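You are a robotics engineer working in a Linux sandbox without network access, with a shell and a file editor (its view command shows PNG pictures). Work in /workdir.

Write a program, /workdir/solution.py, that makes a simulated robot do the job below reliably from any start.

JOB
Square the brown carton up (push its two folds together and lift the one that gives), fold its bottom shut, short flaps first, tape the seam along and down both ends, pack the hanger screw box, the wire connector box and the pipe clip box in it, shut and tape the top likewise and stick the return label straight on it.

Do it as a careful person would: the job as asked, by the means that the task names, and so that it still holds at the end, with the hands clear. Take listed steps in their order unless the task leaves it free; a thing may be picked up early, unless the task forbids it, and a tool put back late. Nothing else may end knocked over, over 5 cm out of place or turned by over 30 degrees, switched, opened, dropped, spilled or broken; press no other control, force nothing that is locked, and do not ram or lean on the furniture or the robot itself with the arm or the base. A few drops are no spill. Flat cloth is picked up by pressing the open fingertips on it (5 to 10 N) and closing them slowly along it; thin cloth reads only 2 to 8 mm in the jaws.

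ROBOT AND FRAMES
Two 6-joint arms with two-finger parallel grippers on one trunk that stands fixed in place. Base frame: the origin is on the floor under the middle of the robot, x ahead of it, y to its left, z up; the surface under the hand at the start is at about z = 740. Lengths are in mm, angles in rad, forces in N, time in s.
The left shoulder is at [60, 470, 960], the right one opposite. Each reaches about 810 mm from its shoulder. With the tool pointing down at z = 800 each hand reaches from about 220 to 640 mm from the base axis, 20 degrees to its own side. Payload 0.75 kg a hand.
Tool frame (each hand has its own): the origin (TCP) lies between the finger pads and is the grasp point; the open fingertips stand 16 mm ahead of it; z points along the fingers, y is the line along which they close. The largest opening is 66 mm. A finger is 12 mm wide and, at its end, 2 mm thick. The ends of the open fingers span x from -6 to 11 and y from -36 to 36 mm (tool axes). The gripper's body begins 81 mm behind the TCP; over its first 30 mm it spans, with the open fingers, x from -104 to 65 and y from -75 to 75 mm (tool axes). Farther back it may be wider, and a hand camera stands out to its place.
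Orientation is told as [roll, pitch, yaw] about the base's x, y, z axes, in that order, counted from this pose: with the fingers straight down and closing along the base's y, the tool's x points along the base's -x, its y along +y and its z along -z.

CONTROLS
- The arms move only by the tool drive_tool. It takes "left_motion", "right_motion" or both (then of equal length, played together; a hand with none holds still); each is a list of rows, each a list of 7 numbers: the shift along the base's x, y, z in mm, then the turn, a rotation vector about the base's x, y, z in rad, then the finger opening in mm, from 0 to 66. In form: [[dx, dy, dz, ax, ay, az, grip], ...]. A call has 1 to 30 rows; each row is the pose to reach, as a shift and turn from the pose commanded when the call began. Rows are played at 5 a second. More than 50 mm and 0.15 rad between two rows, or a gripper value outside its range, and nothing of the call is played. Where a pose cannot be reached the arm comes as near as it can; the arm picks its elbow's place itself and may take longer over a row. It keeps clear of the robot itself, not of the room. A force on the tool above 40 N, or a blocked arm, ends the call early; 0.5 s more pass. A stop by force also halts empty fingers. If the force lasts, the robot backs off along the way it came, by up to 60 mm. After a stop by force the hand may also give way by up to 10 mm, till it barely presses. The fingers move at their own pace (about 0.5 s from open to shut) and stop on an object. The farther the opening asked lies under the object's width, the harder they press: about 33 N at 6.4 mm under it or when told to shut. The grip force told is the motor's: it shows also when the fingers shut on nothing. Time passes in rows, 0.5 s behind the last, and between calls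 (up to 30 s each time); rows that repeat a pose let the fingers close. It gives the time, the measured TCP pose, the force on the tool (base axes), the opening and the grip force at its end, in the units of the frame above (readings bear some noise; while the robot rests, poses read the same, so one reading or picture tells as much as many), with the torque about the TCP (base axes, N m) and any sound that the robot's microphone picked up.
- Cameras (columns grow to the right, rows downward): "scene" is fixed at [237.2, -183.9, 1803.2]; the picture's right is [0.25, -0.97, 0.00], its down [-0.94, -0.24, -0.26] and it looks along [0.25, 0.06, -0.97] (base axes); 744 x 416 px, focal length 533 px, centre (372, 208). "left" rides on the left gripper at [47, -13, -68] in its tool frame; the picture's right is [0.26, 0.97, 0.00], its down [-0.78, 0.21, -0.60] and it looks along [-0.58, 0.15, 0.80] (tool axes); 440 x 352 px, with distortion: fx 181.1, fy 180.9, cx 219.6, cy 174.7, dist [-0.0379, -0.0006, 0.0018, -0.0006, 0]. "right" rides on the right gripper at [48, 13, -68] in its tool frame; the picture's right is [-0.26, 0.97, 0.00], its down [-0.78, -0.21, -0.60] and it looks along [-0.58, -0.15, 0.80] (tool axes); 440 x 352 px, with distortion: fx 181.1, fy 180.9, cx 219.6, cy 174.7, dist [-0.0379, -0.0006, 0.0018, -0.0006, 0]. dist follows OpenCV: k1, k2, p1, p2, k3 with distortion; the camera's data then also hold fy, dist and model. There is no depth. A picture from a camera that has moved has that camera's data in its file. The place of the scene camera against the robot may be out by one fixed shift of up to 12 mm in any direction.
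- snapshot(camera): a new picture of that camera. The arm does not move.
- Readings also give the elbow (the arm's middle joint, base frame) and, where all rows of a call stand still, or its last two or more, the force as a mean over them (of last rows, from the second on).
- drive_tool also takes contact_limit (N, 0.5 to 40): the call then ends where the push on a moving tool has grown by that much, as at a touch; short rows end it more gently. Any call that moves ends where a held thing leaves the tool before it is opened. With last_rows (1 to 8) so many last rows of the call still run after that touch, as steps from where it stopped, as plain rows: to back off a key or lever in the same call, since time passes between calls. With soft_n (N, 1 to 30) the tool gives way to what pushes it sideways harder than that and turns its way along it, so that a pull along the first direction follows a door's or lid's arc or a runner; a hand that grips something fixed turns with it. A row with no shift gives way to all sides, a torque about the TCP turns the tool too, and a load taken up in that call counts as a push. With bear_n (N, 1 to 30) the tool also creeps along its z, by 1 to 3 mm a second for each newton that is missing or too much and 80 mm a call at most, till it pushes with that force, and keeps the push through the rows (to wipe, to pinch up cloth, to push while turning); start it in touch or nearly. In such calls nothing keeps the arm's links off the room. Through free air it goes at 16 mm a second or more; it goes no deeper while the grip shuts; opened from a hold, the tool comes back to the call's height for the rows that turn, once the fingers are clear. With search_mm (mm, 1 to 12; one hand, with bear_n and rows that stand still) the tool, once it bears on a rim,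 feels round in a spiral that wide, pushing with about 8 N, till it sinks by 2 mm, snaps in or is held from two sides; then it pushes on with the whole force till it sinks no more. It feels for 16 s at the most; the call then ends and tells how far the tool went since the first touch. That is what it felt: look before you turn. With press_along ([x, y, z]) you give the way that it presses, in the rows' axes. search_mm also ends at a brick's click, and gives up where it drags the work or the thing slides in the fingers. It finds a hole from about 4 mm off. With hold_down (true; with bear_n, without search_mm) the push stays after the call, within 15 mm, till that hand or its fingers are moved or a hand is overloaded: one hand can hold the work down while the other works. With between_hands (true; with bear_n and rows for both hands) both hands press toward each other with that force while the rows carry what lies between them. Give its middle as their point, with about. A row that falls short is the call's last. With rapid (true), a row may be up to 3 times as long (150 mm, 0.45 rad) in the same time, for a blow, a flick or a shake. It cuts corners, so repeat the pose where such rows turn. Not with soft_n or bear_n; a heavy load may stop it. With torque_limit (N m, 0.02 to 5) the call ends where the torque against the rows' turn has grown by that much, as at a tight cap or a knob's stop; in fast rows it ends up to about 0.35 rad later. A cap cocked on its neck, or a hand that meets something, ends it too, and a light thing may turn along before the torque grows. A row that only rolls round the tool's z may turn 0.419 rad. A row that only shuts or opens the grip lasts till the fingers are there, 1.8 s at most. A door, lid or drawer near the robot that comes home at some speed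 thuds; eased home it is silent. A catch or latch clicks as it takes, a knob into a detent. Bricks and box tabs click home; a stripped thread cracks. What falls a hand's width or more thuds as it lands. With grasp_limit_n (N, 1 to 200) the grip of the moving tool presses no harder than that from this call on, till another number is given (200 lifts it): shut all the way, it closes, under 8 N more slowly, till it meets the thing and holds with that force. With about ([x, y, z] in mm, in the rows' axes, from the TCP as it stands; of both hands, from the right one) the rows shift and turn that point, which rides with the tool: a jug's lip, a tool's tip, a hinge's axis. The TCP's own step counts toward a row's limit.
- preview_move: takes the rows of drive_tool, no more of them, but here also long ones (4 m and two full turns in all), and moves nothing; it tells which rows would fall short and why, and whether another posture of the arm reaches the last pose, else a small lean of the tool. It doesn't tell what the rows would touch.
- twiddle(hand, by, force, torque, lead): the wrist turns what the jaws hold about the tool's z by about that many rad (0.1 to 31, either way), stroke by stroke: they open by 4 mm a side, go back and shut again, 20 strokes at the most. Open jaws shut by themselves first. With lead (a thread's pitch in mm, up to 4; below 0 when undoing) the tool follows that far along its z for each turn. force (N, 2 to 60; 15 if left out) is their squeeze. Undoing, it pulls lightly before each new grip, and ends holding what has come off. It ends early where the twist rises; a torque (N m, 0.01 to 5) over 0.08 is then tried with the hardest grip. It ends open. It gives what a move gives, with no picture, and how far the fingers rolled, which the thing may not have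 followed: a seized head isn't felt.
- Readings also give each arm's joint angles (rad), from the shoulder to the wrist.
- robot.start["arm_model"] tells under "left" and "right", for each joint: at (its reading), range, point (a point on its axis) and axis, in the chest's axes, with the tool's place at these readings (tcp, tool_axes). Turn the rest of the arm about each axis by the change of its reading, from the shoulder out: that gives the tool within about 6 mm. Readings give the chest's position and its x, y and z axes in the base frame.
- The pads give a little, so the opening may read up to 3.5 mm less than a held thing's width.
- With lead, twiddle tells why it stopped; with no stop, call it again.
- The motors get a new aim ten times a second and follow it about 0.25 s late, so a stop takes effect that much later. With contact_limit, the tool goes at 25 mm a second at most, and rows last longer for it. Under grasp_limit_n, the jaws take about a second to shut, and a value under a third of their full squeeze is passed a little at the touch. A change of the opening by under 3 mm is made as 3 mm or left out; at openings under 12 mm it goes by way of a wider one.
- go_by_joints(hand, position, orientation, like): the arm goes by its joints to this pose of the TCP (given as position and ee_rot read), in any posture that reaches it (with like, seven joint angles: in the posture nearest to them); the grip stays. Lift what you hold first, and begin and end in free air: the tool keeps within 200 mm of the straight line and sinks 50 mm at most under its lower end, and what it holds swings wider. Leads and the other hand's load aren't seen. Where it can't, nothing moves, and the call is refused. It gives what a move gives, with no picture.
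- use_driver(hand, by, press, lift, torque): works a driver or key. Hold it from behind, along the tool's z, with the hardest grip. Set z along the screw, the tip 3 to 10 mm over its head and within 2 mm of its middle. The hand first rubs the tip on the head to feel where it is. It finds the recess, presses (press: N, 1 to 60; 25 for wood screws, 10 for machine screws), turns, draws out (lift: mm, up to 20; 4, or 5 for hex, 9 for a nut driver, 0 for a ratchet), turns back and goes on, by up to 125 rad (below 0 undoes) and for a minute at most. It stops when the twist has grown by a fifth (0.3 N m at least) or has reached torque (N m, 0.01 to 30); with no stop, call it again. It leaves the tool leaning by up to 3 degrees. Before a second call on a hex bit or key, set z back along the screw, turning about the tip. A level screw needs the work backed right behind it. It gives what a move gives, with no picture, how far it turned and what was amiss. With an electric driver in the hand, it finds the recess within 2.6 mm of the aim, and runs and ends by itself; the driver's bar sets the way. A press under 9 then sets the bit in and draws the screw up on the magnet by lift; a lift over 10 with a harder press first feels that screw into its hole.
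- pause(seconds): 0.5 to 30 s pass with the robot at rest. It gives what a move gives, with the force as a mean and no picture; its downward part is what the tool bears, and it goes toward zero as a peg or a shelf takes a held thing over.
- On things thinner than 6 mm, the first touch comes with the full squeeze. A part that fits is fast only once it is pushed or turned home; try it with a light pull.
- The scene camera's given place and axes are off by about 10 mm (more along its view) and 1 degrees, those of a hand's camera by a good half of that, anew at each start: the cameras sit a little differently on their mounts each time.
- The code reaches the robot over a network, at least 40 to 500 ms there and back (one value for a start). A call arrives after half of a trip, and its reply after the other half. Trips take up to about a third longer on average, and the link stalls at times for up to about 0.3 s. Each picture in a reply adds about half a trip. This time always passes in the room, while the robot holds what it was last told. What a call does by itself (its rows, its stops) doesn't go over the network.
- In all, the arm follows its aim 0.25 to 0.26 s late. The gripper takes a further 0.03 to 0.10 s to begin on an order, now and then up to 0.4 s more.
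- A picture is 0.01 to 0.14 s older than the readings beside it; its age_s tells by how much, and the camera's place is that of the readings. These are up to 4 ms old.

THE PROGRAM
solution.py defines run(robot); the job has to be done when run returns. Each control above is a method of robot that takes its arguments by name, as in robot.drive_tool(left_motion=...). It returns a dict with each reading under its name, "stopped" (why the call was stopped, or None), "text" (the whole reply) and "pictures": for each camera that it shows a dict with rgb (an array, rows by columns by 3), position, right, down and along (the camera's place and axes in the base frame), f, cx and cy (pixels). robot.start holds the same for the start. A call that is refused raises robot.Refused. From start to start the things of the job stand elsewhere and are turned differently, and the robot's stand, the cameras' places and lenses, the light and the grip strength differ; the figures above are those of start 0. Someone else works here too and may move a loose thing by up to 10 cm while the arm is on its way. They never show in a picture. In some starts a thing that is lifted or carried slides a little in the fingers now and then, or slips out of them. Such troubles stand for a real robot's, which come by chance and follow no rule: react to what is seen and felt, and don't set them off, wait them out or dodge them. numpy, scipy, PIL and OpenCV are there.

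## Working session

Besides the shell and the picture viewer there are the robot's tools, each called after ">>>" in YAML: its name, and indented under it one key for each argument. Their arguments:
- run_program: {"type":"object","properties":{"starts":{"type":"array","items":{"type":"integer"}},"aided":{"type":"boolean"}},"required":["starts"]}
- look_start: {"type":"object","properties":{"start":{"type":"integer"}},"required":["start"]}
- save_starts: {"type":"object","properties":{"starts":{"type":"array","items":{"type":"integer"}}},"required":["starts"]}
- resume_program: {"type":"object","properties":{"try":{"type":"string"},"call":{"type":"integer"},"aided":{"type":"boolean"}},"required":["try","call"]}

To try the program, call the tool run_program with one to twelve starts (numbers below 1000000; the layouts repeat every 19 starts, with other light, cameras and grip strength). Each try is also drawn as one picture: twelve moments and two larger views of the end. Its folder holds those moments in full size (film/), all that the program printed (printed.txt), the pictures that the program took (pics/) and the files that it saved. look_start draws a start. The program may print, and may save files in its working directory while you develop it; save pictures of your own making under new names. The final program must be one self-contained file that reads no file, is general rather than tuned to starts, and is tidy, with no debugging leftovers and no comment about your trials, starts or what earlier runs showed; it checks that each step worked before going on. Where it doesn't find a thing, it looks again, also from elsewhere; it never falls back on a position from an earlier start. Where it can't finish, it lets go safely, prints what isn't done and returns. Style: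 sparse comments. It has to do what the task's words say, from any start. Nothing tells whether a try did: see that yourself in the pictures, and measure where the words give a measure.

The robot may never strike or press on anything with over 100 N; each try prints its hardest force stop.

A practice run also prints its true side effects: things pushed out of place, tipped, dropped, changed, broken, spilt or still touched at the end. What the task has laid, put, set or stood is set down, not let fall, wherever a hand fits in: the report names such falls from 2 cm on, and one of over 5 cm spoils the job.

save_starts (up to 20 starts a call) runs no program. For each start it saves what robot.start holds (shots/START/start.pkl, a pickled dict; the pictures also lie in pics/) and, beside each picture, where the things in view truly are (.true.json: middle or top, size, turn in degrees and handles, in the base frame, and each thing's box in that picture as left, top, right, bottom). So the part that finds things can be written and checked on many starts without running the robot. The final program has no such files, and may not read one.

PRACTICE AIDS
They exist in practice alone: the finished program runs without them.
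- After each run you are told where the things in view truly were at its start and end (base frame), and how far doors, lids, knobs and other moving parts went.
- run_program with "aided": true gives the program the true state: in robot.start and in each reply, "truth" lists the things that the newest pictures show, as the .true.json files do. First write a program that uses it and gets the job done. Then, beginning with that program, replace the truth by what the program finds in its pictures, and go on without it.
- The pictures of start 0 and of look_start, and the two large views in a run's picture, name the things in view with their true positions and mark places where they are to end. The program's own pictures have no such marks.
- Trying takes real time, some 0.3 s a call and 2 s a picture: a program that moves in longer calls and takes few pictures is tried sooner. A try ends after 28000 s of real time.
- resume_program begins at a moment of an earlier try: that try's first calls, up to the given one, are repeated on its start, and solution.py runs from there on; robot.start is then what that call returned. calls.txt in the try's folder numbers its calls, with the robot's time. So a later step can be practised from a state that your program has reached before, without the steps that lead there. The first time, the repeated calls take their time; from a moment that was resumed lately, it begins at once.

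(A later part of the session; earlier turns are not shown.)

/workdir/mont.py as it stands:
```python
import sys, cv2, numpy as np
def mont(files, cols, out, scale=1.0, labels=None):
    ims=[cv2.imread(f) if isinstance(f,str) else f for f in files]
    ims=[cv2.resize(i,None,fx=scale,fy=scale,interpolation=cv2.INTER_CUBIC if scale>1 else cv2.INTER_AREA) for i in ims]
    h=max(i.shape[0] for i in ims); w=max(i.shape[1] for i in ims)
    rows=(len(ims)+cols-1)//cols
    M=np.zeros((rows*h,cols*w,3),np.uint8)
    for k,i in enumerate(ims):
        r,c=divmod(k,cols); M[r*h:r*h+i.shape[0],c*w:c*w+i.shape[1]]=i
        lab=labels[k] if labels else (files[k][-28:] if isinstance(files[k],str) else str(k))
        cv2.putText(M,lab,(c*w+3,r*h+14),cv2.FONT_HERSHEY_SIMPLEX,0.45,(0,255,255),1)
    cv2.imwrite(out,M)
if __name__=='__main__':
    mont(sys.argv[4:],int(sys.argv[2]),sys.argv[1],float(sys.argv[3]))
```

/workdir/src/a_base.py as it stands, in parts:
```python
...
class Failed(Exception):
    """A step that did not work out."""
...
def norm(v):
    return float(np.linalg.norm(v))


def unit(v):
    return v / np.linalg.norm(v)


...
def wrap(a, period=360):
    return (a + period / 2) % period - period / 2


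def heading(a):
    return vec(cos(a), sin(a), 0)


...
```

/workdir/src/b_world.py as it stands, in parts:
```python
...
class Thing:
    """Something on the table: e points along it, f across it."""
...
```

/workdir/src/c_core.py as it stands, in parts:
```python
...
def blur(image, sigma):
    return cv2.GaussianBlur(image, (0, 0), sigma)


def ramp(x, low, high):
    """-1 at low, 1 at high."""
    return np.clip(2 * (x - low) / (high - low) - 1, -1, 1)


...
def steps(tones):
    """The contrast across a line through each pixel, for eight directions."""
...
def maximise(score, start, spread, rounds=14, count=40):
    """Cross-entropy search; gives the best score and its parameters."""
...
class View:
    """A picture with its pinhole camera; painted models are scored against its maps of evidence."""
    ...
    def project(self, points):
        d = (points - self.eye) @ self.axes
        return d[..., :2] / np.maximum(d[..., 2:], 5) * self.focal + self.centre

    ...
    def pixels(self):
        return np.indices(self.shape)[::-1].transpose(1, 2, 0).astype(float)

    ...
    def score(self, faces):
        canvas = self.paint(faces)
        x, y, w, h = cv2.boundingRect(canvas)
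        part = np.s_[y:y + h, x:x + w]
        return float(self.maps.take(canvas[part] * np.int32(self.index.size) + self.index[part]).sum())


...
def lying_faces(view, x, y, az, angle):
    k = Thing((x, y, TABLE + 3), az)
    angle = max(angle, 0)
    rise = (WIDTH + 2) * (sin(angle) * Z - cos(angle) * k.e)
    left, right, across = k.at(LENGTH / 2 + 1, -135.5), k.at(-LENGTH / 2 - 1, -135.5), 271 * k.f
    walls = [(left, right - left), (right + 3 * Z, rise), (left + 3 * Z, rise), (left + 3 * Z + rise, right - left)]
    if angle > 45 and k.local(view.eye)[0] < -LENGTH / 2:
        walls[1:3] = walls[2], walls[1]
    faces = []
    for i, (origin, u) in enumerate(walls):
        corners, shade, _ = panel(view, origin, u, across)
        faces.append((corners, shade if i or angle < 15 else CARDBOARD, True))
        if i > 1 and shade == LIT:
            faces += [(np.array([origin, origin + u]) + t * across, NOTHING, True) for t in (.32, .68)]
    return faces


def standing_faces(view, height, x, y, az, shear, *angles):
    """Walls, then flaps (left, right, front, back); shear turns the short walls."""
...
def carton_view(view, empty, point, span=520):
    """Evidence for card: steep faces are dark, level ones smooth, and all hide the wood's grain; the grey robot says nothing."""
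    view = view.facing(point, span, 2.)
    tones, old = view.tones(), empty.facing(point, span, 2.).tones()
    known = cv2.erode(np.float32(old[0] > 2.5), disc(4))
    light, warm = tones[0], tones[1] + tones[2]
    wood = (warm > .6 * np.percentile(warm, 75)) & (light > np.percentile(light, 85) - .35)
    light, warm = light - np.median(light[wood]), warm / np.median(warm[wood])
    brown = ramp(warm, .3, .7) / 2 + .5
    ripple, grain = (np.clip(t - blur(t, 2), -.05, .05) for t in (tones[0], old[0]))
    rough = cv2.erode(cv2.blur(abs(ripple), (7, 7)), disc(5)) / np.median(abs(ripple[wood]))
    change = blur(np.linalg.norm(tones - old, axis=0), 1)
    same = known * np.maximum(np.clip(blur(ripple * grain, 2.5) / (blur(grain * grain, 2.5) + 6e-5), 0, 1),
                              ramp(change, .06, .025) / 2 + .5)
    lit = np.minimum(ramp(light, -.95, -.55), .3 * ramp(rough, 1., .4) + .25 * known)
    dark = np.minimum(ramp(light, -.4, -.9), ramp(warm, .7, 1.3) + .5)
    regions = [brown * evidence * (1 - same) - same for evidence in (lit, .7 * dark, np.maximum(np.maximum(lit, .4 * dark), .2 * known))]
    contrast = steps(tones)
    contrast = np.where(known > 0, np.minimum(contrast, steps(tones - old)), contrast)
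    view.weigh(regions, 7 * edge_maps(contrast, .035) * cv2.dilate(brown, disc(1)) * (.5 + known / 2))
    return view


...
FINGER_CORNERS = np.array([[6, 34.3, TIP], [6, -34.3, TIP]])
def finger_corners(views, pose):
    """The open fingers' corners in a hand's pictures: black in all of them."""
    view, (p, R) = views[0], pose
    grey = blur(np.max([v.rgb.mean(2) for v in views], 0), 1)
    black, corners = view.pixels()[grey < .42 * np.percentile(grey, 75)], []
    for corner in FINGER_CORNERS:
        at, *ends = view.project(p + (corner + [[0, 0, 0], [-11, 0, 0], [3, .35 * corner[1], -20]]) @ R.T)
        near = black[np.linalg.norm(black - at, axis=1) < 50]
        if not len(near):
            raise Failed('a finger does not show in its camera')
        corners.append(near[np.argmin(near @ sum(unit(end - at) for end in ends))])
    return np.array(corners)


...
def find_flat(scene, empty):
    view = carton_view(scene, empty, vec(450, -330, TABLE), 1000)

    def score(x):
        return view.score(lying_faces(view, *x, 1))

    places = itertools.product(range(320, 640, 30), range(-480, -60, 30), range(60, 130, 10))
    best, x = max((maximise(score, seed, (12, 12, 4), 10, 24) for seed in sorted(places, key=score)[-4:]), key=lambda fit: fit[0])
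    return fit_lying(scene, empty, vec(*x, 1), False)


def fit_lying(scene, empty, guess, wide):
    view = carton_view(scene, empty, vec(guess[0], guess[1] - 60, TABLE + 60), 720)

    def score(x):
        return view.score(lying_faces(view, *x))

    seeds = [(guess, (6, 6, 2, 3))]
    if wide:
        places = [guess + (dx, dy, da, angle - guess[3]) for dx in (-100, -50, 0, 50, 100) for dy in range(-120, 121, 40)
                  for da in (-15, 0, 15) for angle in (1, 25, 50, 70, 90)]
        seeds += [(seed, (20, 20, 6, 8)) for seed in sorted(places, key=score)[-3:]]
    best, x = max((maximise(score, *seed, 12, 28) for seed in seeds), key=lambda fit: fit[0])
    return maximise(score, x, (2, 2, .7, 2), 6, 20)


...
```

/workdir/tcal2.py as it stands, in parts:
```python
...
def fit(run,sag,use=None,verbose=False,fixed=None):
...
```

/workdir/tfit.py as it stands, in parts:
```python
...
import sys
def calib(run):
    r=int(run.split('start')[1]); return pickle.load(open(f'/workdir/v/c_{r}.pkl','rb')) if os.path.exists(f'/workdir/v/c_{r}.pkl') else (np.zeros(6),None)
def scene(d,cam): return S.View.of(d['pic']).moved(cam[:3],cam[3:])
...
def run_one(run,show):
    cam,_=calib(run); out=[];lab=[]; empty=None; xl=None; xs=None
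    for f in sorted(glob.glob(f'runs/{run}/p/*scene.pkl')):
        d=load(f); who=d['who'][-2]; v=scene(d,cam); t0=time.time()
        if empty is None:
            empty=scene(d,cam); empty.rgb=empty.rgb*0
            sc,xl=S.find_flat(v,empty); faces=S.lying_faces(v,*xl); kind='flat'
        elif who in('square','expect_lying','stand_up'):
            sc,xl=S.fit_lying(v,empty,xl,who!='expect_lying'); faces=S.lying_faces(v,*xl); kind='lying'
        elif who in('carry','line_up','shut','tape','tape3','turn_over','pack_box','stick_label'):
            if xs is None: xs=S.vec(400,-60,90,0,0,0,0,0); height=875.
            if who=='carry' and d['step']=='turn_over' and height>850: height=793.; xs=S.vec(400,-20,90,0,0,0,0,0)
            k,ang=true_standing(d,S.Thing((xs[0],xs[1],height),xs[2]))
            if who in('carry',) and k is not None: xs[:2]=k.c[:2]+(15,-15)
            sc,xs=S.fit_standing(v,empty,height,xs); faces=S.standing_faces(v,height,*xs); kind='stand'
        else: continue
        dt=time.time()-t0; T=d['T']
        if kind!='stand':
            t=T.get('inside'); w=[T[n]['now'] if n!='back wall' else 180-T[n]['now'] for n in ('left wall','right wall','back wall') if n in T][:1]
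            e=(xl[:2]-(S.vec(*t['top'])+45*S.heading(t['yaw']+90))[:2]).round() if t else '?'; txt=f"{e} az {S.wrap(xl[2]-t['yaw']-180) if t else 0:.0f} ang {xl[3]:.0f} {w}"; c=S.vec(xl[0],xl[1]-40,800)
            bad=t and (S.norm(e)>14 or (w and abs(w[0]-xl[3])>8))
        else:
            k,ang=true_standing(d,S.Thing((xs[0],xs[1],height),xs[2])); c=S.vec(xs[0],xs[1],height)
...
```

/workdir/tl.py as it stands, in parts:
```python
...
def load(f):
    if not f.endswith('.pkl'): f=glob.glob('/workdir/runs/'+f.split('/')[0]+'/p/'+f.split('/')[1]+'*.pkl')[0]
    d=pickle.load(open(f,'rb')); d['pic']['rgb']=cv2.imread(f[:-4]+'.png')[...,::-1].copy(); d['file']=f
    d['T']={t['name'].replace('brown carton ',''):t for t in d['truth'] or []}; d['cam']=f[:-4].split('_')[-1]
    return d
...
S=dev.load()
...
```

View /workdir/v/a.png

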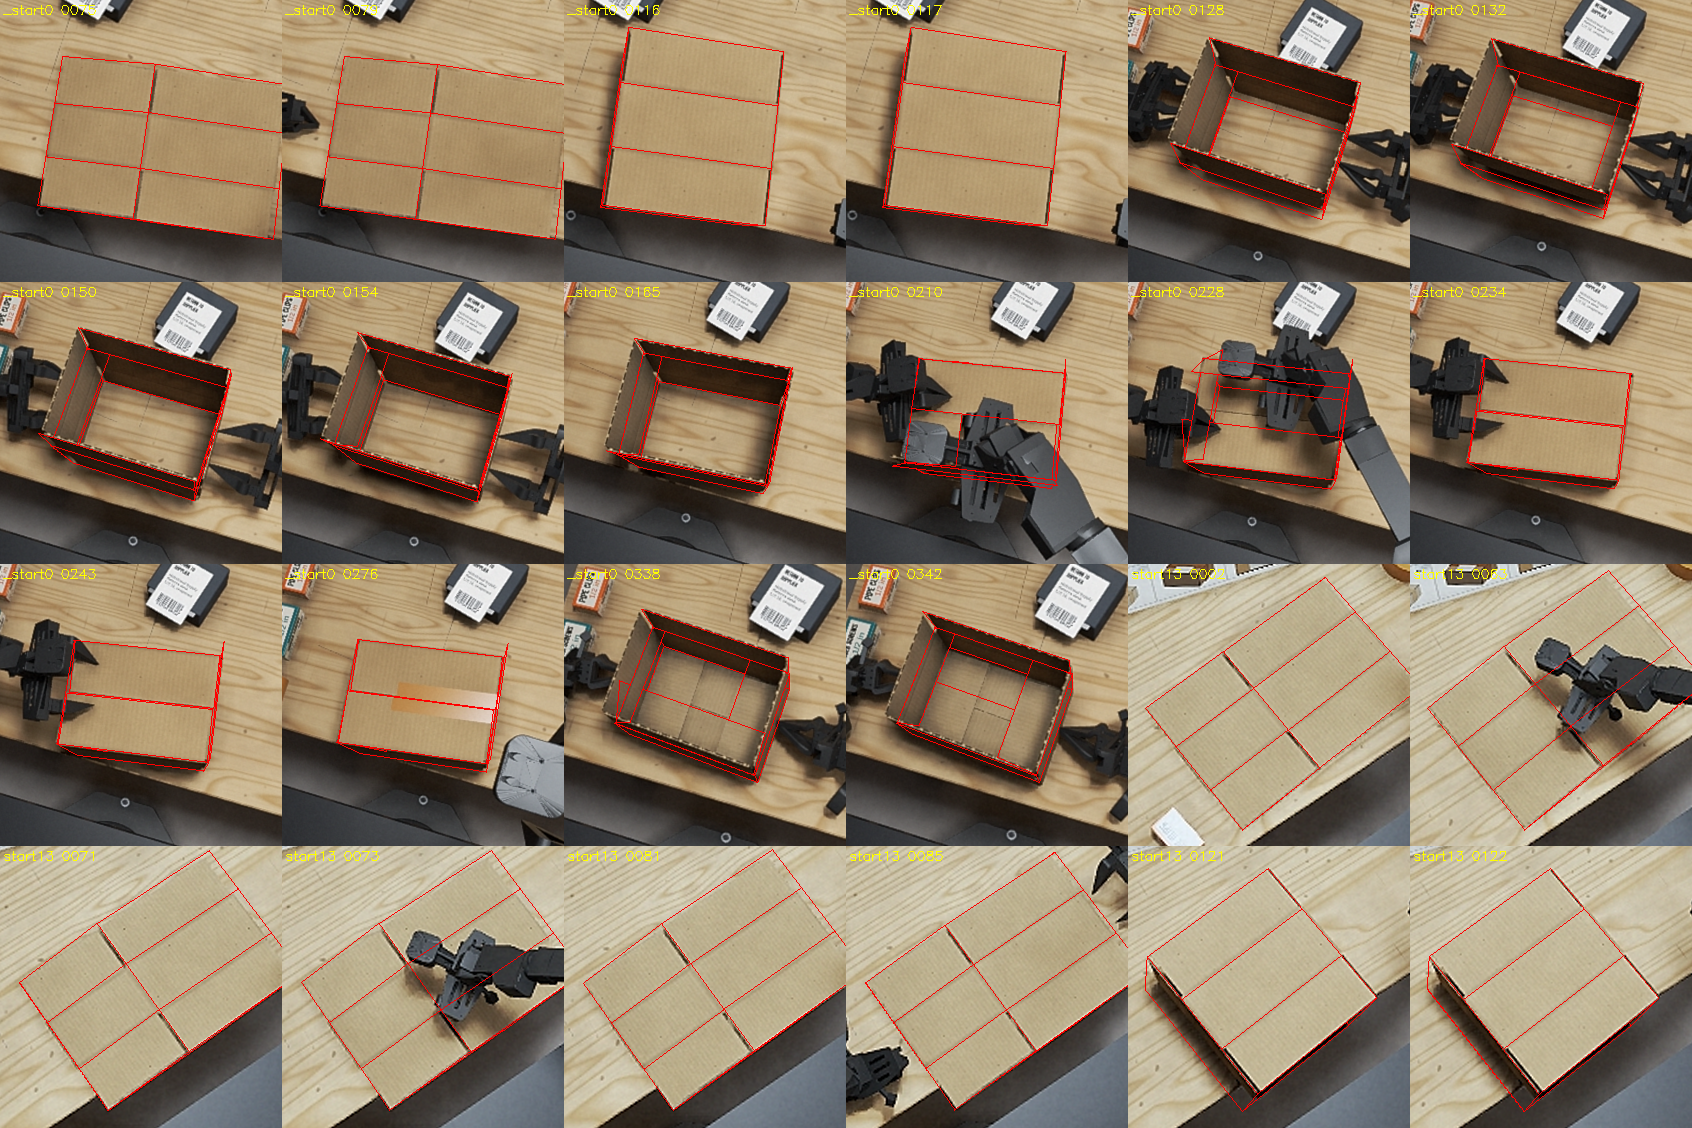

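```bash
cd /workdir && python3 - <<'E'
from tl import *
import tfit
r=8;h='left'
ds=[load(f) for f in sorted(glob.glob(f'runs/102_start{r}/p/*{h}.pkl'))]; ds=[d for d in ds if d['jaws'][h]==66]
vs=[S.View.of(d['pic']) for d in ds]; c=S.finger_corners(vs,ds[0]['pose'][h]); print(c)
grey=S.blur(np.max([v.rgb.mean(2) for v in vs],0),1); im=np.dstack([grey]*3).astype(np.uint8); im[grey<.42*np.percentile(grey,75),0]=200
for q in c: cv2.circle(im,q.astype(int),2,(0,0,255),-1)
out=[im]
# flat carton dimensions
for r in (0,2,13,5,8,16):
    d=load(f'102_start{r}/0002'); v=tfit.scene(d,tfit.calib(f'102_start{r}')[0]); e=tfit.scene(d,tfit.calib(f'102_start{r}')[0]); e.rgb=e.rgb*0
    x=S.find_flat(v,e)[1]; w=S.carton_view(v,e,S.vec(x[0],x[1]-80,745),600)
    def faces(y):
        k=S.Thing((y[0],y[1],751),y[2]); a,b,c=y[3:6]
        return [(np.array([k.at(e0,-c),k.at(e1,-c),k.at(e1,c),k.at(e0,c)]),1,True) for e0,e1 in ((a,-50),(-50,b))]
    y=S.maximise(lambda y:w.score(faces(y)),[*x[:3],121,-292,135],[2,2,.5,3,3,3],20,40)[1]
    t=d['T']['inside']; print(r,y,(y[:2]-(S.vec(*t['top'])+45*S.heading(t['yaw']+90))[:2]),S.wrap(y[2]-t['yaw']-180))
mont(out,1,'v/a.png',1.3)
E
```

```text
[[278. 152.]
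 [179.  87.]]
0 [ 517.9 -288.1   90.2  118.7 -287.8  137.5] [ 4.9 -5.1] 0.1637662068294503
2 [ 446.9 -224.7   83.9  123.9 -287.3  136.3] [  0.1 -12.8] -1.0700360037140229
13 [ 446.7 -242.5   94.9  120.  -285.5  138.6] [-4.2 -4.5] -0.12771268671920666
5 [ 518.3 -169.2   89.   121.7 -287.6  137.3] [-1.7 -4.2] -0.9674045806418121
8 [ 447.1 -305.9  101.7  120.6 -286.8  137. ] [-2.   3.6] 0.7129821848785127
16 [ 428.9 -262.8   91.2  118.6 -285.6  139.7] [8.9 2.2] 1.1727380573203163
```

View /workdir/v/a.png

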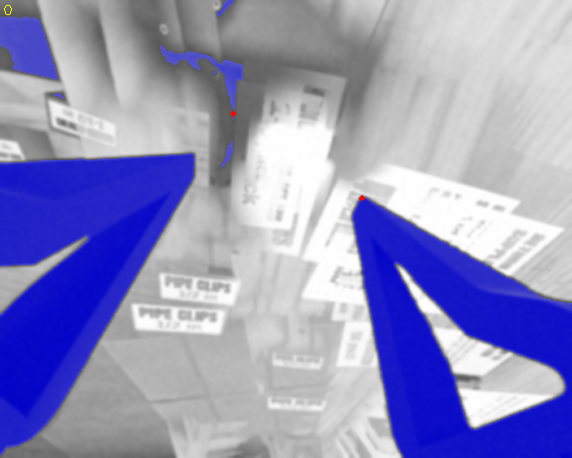

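```bash
cd /workdir && python3 - <<'E'
s=open('src/c_core.py').read()
a=s.index("    black, corners = view.pixels()"); b=s.index("    return np.array(corners)")
s=s[:a]+'''    blobs, corners = cv2.connectedComponents(np.uint8(grey < .38 * np.percentile(grey, 75)))[1], []
    for corner in FINGER_CORNERS:
        at, *ends = view.project(p + (corner + [[0, 0, 0], [-11, 0, 0], [3, .35 * corner[1], -20]]) @ R.T)
        near = blobs * (np.linalg.norm(view.pixels() - at, axis=2) < 50)
        if not near.any():
            raise Failed('a finger does not show in its camera')
        finger = view.pixels()[near == np.bincount(near[near > 0]).argmax()]
        corners.append(finger[np.argmin(finger @ sum(unit(end - at) for end in ends))])
'''+s[b:]
s=s.replace('''    rise = (WIDTH + 2) * (sin(angle) * Z - cos(angle) * k.e)
    left, right, across = k.at(LENGTH / 2 + 1, -135.5), k.at(-LENGTH / 2 - 1, -135.5), 271 * k.f
''','''    rise = (WIDTH + 3) * sin(angle) * Z - (WIDTH - 3) * cos(angle) * k.e
    left, right, across = k.at(LENGTH / 2 + 1, -137), k.at(-LENGTH / 2 - 1, -137), 274 * k.f
''')
a=s.index("    lit = np.minimum(ramp(light, -.95"); b=s.index("    contrast = steps(tones)")
s=s[:a]+'''    lit = np.minimum(ramp(light, -1., -.5), .3 * ramp(rough, 1., .4) + .2 * known)
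    dark = np.minimum(.5 * ramp(light, -.2, -.55), ramp(warm, .7, 1.2) + .3)
    regions = [brown * evidence * (1 - same) - same for evidence in (lit, dark, np.maximum(np.maximum(lit, dark), 0) * .7 - .03)]
'''+s[b:]
a=s.index("def fit_lying(")
s=s[:a]+'''def surprise(x, expected, spread):
    """A bounded price for straying from what is expected, so that clear evidence still wins."""
    return 220 * np.sum(1 - 1 / (1 + ((x - expected) / spread) ** 2))


def fit_lying(scene, empty, guess, wide):
    view = carton_view(scene, empty, vec(guess[0], guess[1] - 60, TABLE + 60), 720)

    def score(x):
        return view.score(lying_faces(view, *x)) - 3 * surprise(x[3], guess[3], 12)

    seeds = [(guess, (6, 6, 2, 3))]
    if wide:
        places = [guess + (dx, dy, da, angle - guess[3]) for dx in (-100, -50, 0, 50, 100) for dy in range(-120, 121, 40)
                  for da in (-15, 0, 15) for angle in (1, 25, 50, 70, 90)]
        seeds += [(seed, (20, 20, 6, 8)) for seed in sorted(places, key=score)[-3:]]
    best, x = max((maximise(score, *seed, 12, 28) for seed in seeds), key=lambda fit: fit[0])
    return maximise(score, x, (2, 2, .7, 2), 6, 20)


def fit_standing(scene, empty, height, guess):
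    view = carton_view(scene, empty, vec(guess[0], guess[1], height))

    def score(x):
        return (view.score(standing_faces(view, height, *x)) - 4 * x[3] ** 2 - surprise(x[4:], guess[4:], 15)
                - surprise(x[:3], guess[:3], (25, 25, 8)))

    def flaps(x):
        for i in 6, 7, 4, 5:
            x = max((np.r_[x[:i], angle, x[i + 1:]] for angle in range(-42, 115, 6)), key=score)
        return x

    fits = []
    for seed in guess, flaps(guess):
        x = maximise(score, seed, (18, 18, 5, 1, 3, 3, 3, 3), 8, 28)[1]
        fits.append(maximise(score, flaps(x), (4, 4, 1.5, 1.5, 5, 5, 5, 5), 10, 28))
    return maximise(score, flaps(max(fits, key=lambda fit: fit[0])[1]), (2, 2, 1, 1, 3, 3, 3, 3), 8, 28)
'''
s=s.replace("vec(*x, 1), False","vec(*x, 2), False")
open('src/c_core.py','w').write(s)
s=open('tfit.py').read()
s=s.replace("            sc,xl=S.fit_lying(","            w=[d['T'][n]['now'] for n in ('left wall','right wall') if n in d['T']]; xl[3]=92 if not w or w[0]>40 else 2\n            sc,xl=S.fit_lying(")
s=s.replace("            sc,xs=S.fit_standing(","""            for i,n in enumerate(('left','right','front','back')):
                if n in ang: last[n]=ang[n]
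                elif who in('tape','tape3','turn_over','stick_label'): last[n]=90
                elif who=='carry' and d['step'] in('turn_over','stand_up'): last[n]=0
                xs[4+i]=(0 if last[n]<35 else 54 if last[n]<70 else 92) if not WRONG else (92 if last[n]<35 else 0 if last[n]>70 else 92)
            sc,xs=S.fit_standing(""")
s=s.replace("xl=None; xs=None","xl=None; xs=None; last=dict.fromkeys(('left','right','front','back'),0)").replace("def calib(","WRONG=int(os.environ.get('WRONG',0))\ndef calib(")
open('tfit.py','w').write(s)
E
OMP_NUM_THREADS=1 python3 tcal3.py | grep -A4 start8 | tail -5;  OMP_NUM_THREADS=1 python3 tfit.py 1 101_start0 101_start13 101_start1 100_start1 100_start3 098_start3| sort
```

```text
102_start8 cam [ -6.7  -3.7 -19.2] [-0.6 -0.2  0.5] [array([ 0.3,  0.3, -0.3,  0.1,  2.1,  4.7]), array([-0.9,  0.3, -0.4,  3.4,  1.4, -2.5])] [array([-2.8,  3.7, -1.5]), array([ 3.6, -2. , -2.7])]
   calibrated 715 893 [68, 65, 109, 95, 29, 99, 81, 76, 119, 94, 58]
     2.9s xy [0. 0. 0. 0. 1. 1. 1. 1. 1. 1.] z [-1. -1. -1. -1. -1. -0. -0. -0. -1. -1.]
   calibrated 651 786 [60, 63, 102, 95, 97, 80, 79, 113, 97]
     2.6s xy [1. 1. 1. 1. 2. 1. 0. 1. 1. 1.] z [-2. -2. -2. -2. -3. -2. -2. -2. -2. -2.]
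00_start3 0002 main 7331 [ 2. 25.] az 1 ang 1 [2.0] 1.3s BAD
00_start3 0147 stand_u 9960 [ 6. 15.] az 2 ang 92 [88.2] 0.6s BAD
01_start0 0116 square 8898 [ 2. 22.] az 0 ang 86 [93.8] 0.6s BAD
01_start0 0117 stand_u 9038 [ 2. 22.] az -0 ang 86 [93.8] 0.6s BAD
01_start0 0210 shut 1667 [ 6. -2.] az 0 sh 0 90/93 4/94 -11/-1 92/90 0.6s BAD
01_start0 0228 shut 1671 [ 4. -4.] az -0 sh -2 31/93 2/99 42/90 31/90 0.6s BAD
01_start0 0338 carry 5198 [12.  2.] az 1 sh 2 2/0 -0/0 78/1 5/nan 0.6s BAD
01_start0 0342 carry 5040 [12.  1.] az 0 sh 1 1/0 0/0 76/1 5/nan 0.6s BAD
01_start1 0046 square 6278 [-5. -8.] az 1 ang -11 [2.0] 0.7s BAD
01_start1 0056 square 8882 [-5. -9.] az 1 ang -17 [2.0] 0.7s BAD
01_start1 0066 square 8042 [-5. -9.] az 1 ang -18 [2.0] 0.7s BAD
01_start1 0179 shut 1360 [ -4. -13.] az -2 sh -3 -13/94 33/93 3/1 91/90 0.6s BAD
01_start1 0197 shut 424 [-3. -8.] az 1 sh 0 -12/100 44/96 93/90 42/91 0.6s BAD
01_start1 0203 shut 2215 [-2. -8.] az 1 sh 1 25/95 93/95 92/90 90/90 0.6s BAD
01_start1 0212 tape 2189 [-2. -8.] az 1 sh 1 26/95 92/95 94/90 92/90 0.6s BAD
01_start1 0432 shut 4574 [-7. -7.] az 1 sh -1 94/98 43/98 3/-1 -19/-18 0.6s BAD
01_start1 0446 shut 3384 [-5. -7.] az 1 sh -1 97/98 23/90 87/90 -18/-18 0.6s BAD
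01_start1 0466 shut 919 [  0. -26.] az 5 sh -1 92/98 31/90 -1/90 94/90 0.6s BAD
01_start1 0472 shut 3109 [-4. -7.] az 1 sh -1 32/98 92/90 93/90 93/90 0.6s BAD
1_start13 0121 square 7317 [-9. 28.] az 0 ang 84 [93.7] 0.6s BAD
1_start13 0122 stand_u 7490 [-9. 29.] az 0 ang 84 [93.7] 0.6s BAD
1_start13 0192 shut 1091 [-2. -8.] az -1 sh -5 0/99 92/99 -0/1 89/90 0.6s BAD
1_start13 0212 shut 1494 [-31.   1.] az 1 sh -3 1/96 41/96 -5/-24 11/90 0.6s BAD
1_start13 0217 line_up 2868 [-16.   3.] az 4 sh -6 90/nan 91/96 -12/-17 46/54 0.6s BAD
1_start13 0225 carry 3352 [-3.  1.] az 0 sh -3 -1/96 94/95 -19/-17 55/54 0.6s BAD
1_start13 0227 carry 3333 [-3.  3.] az 0 sh -3 1/96 90/95 -18/-17 55/54 0.6s BAD
1_start13 0254 shut 1438 [-27.  -2.] az 0 sh -1 -1/96 10/95 9/90 39/90 0.6s BAD
1_start13 0261 shut 2700 [-3. -3.] az -0 sh -1 6/96 90/95 -30/90 96/85 0.6s BAD
1_start13 0270 tape 2931 [-4. -4.] az 0 sh -1 5/96 92/95 -30/90 84/85 0.6s BAD
98_start3 0002 main 7337 [ 3. 25.] az 1 ang 1 [2.0] 1.3s BAD
98_start3 0121 stand_u 9740 [ 3. 27.] az 0 ang 91 [91.5] 0.6s BAD
```

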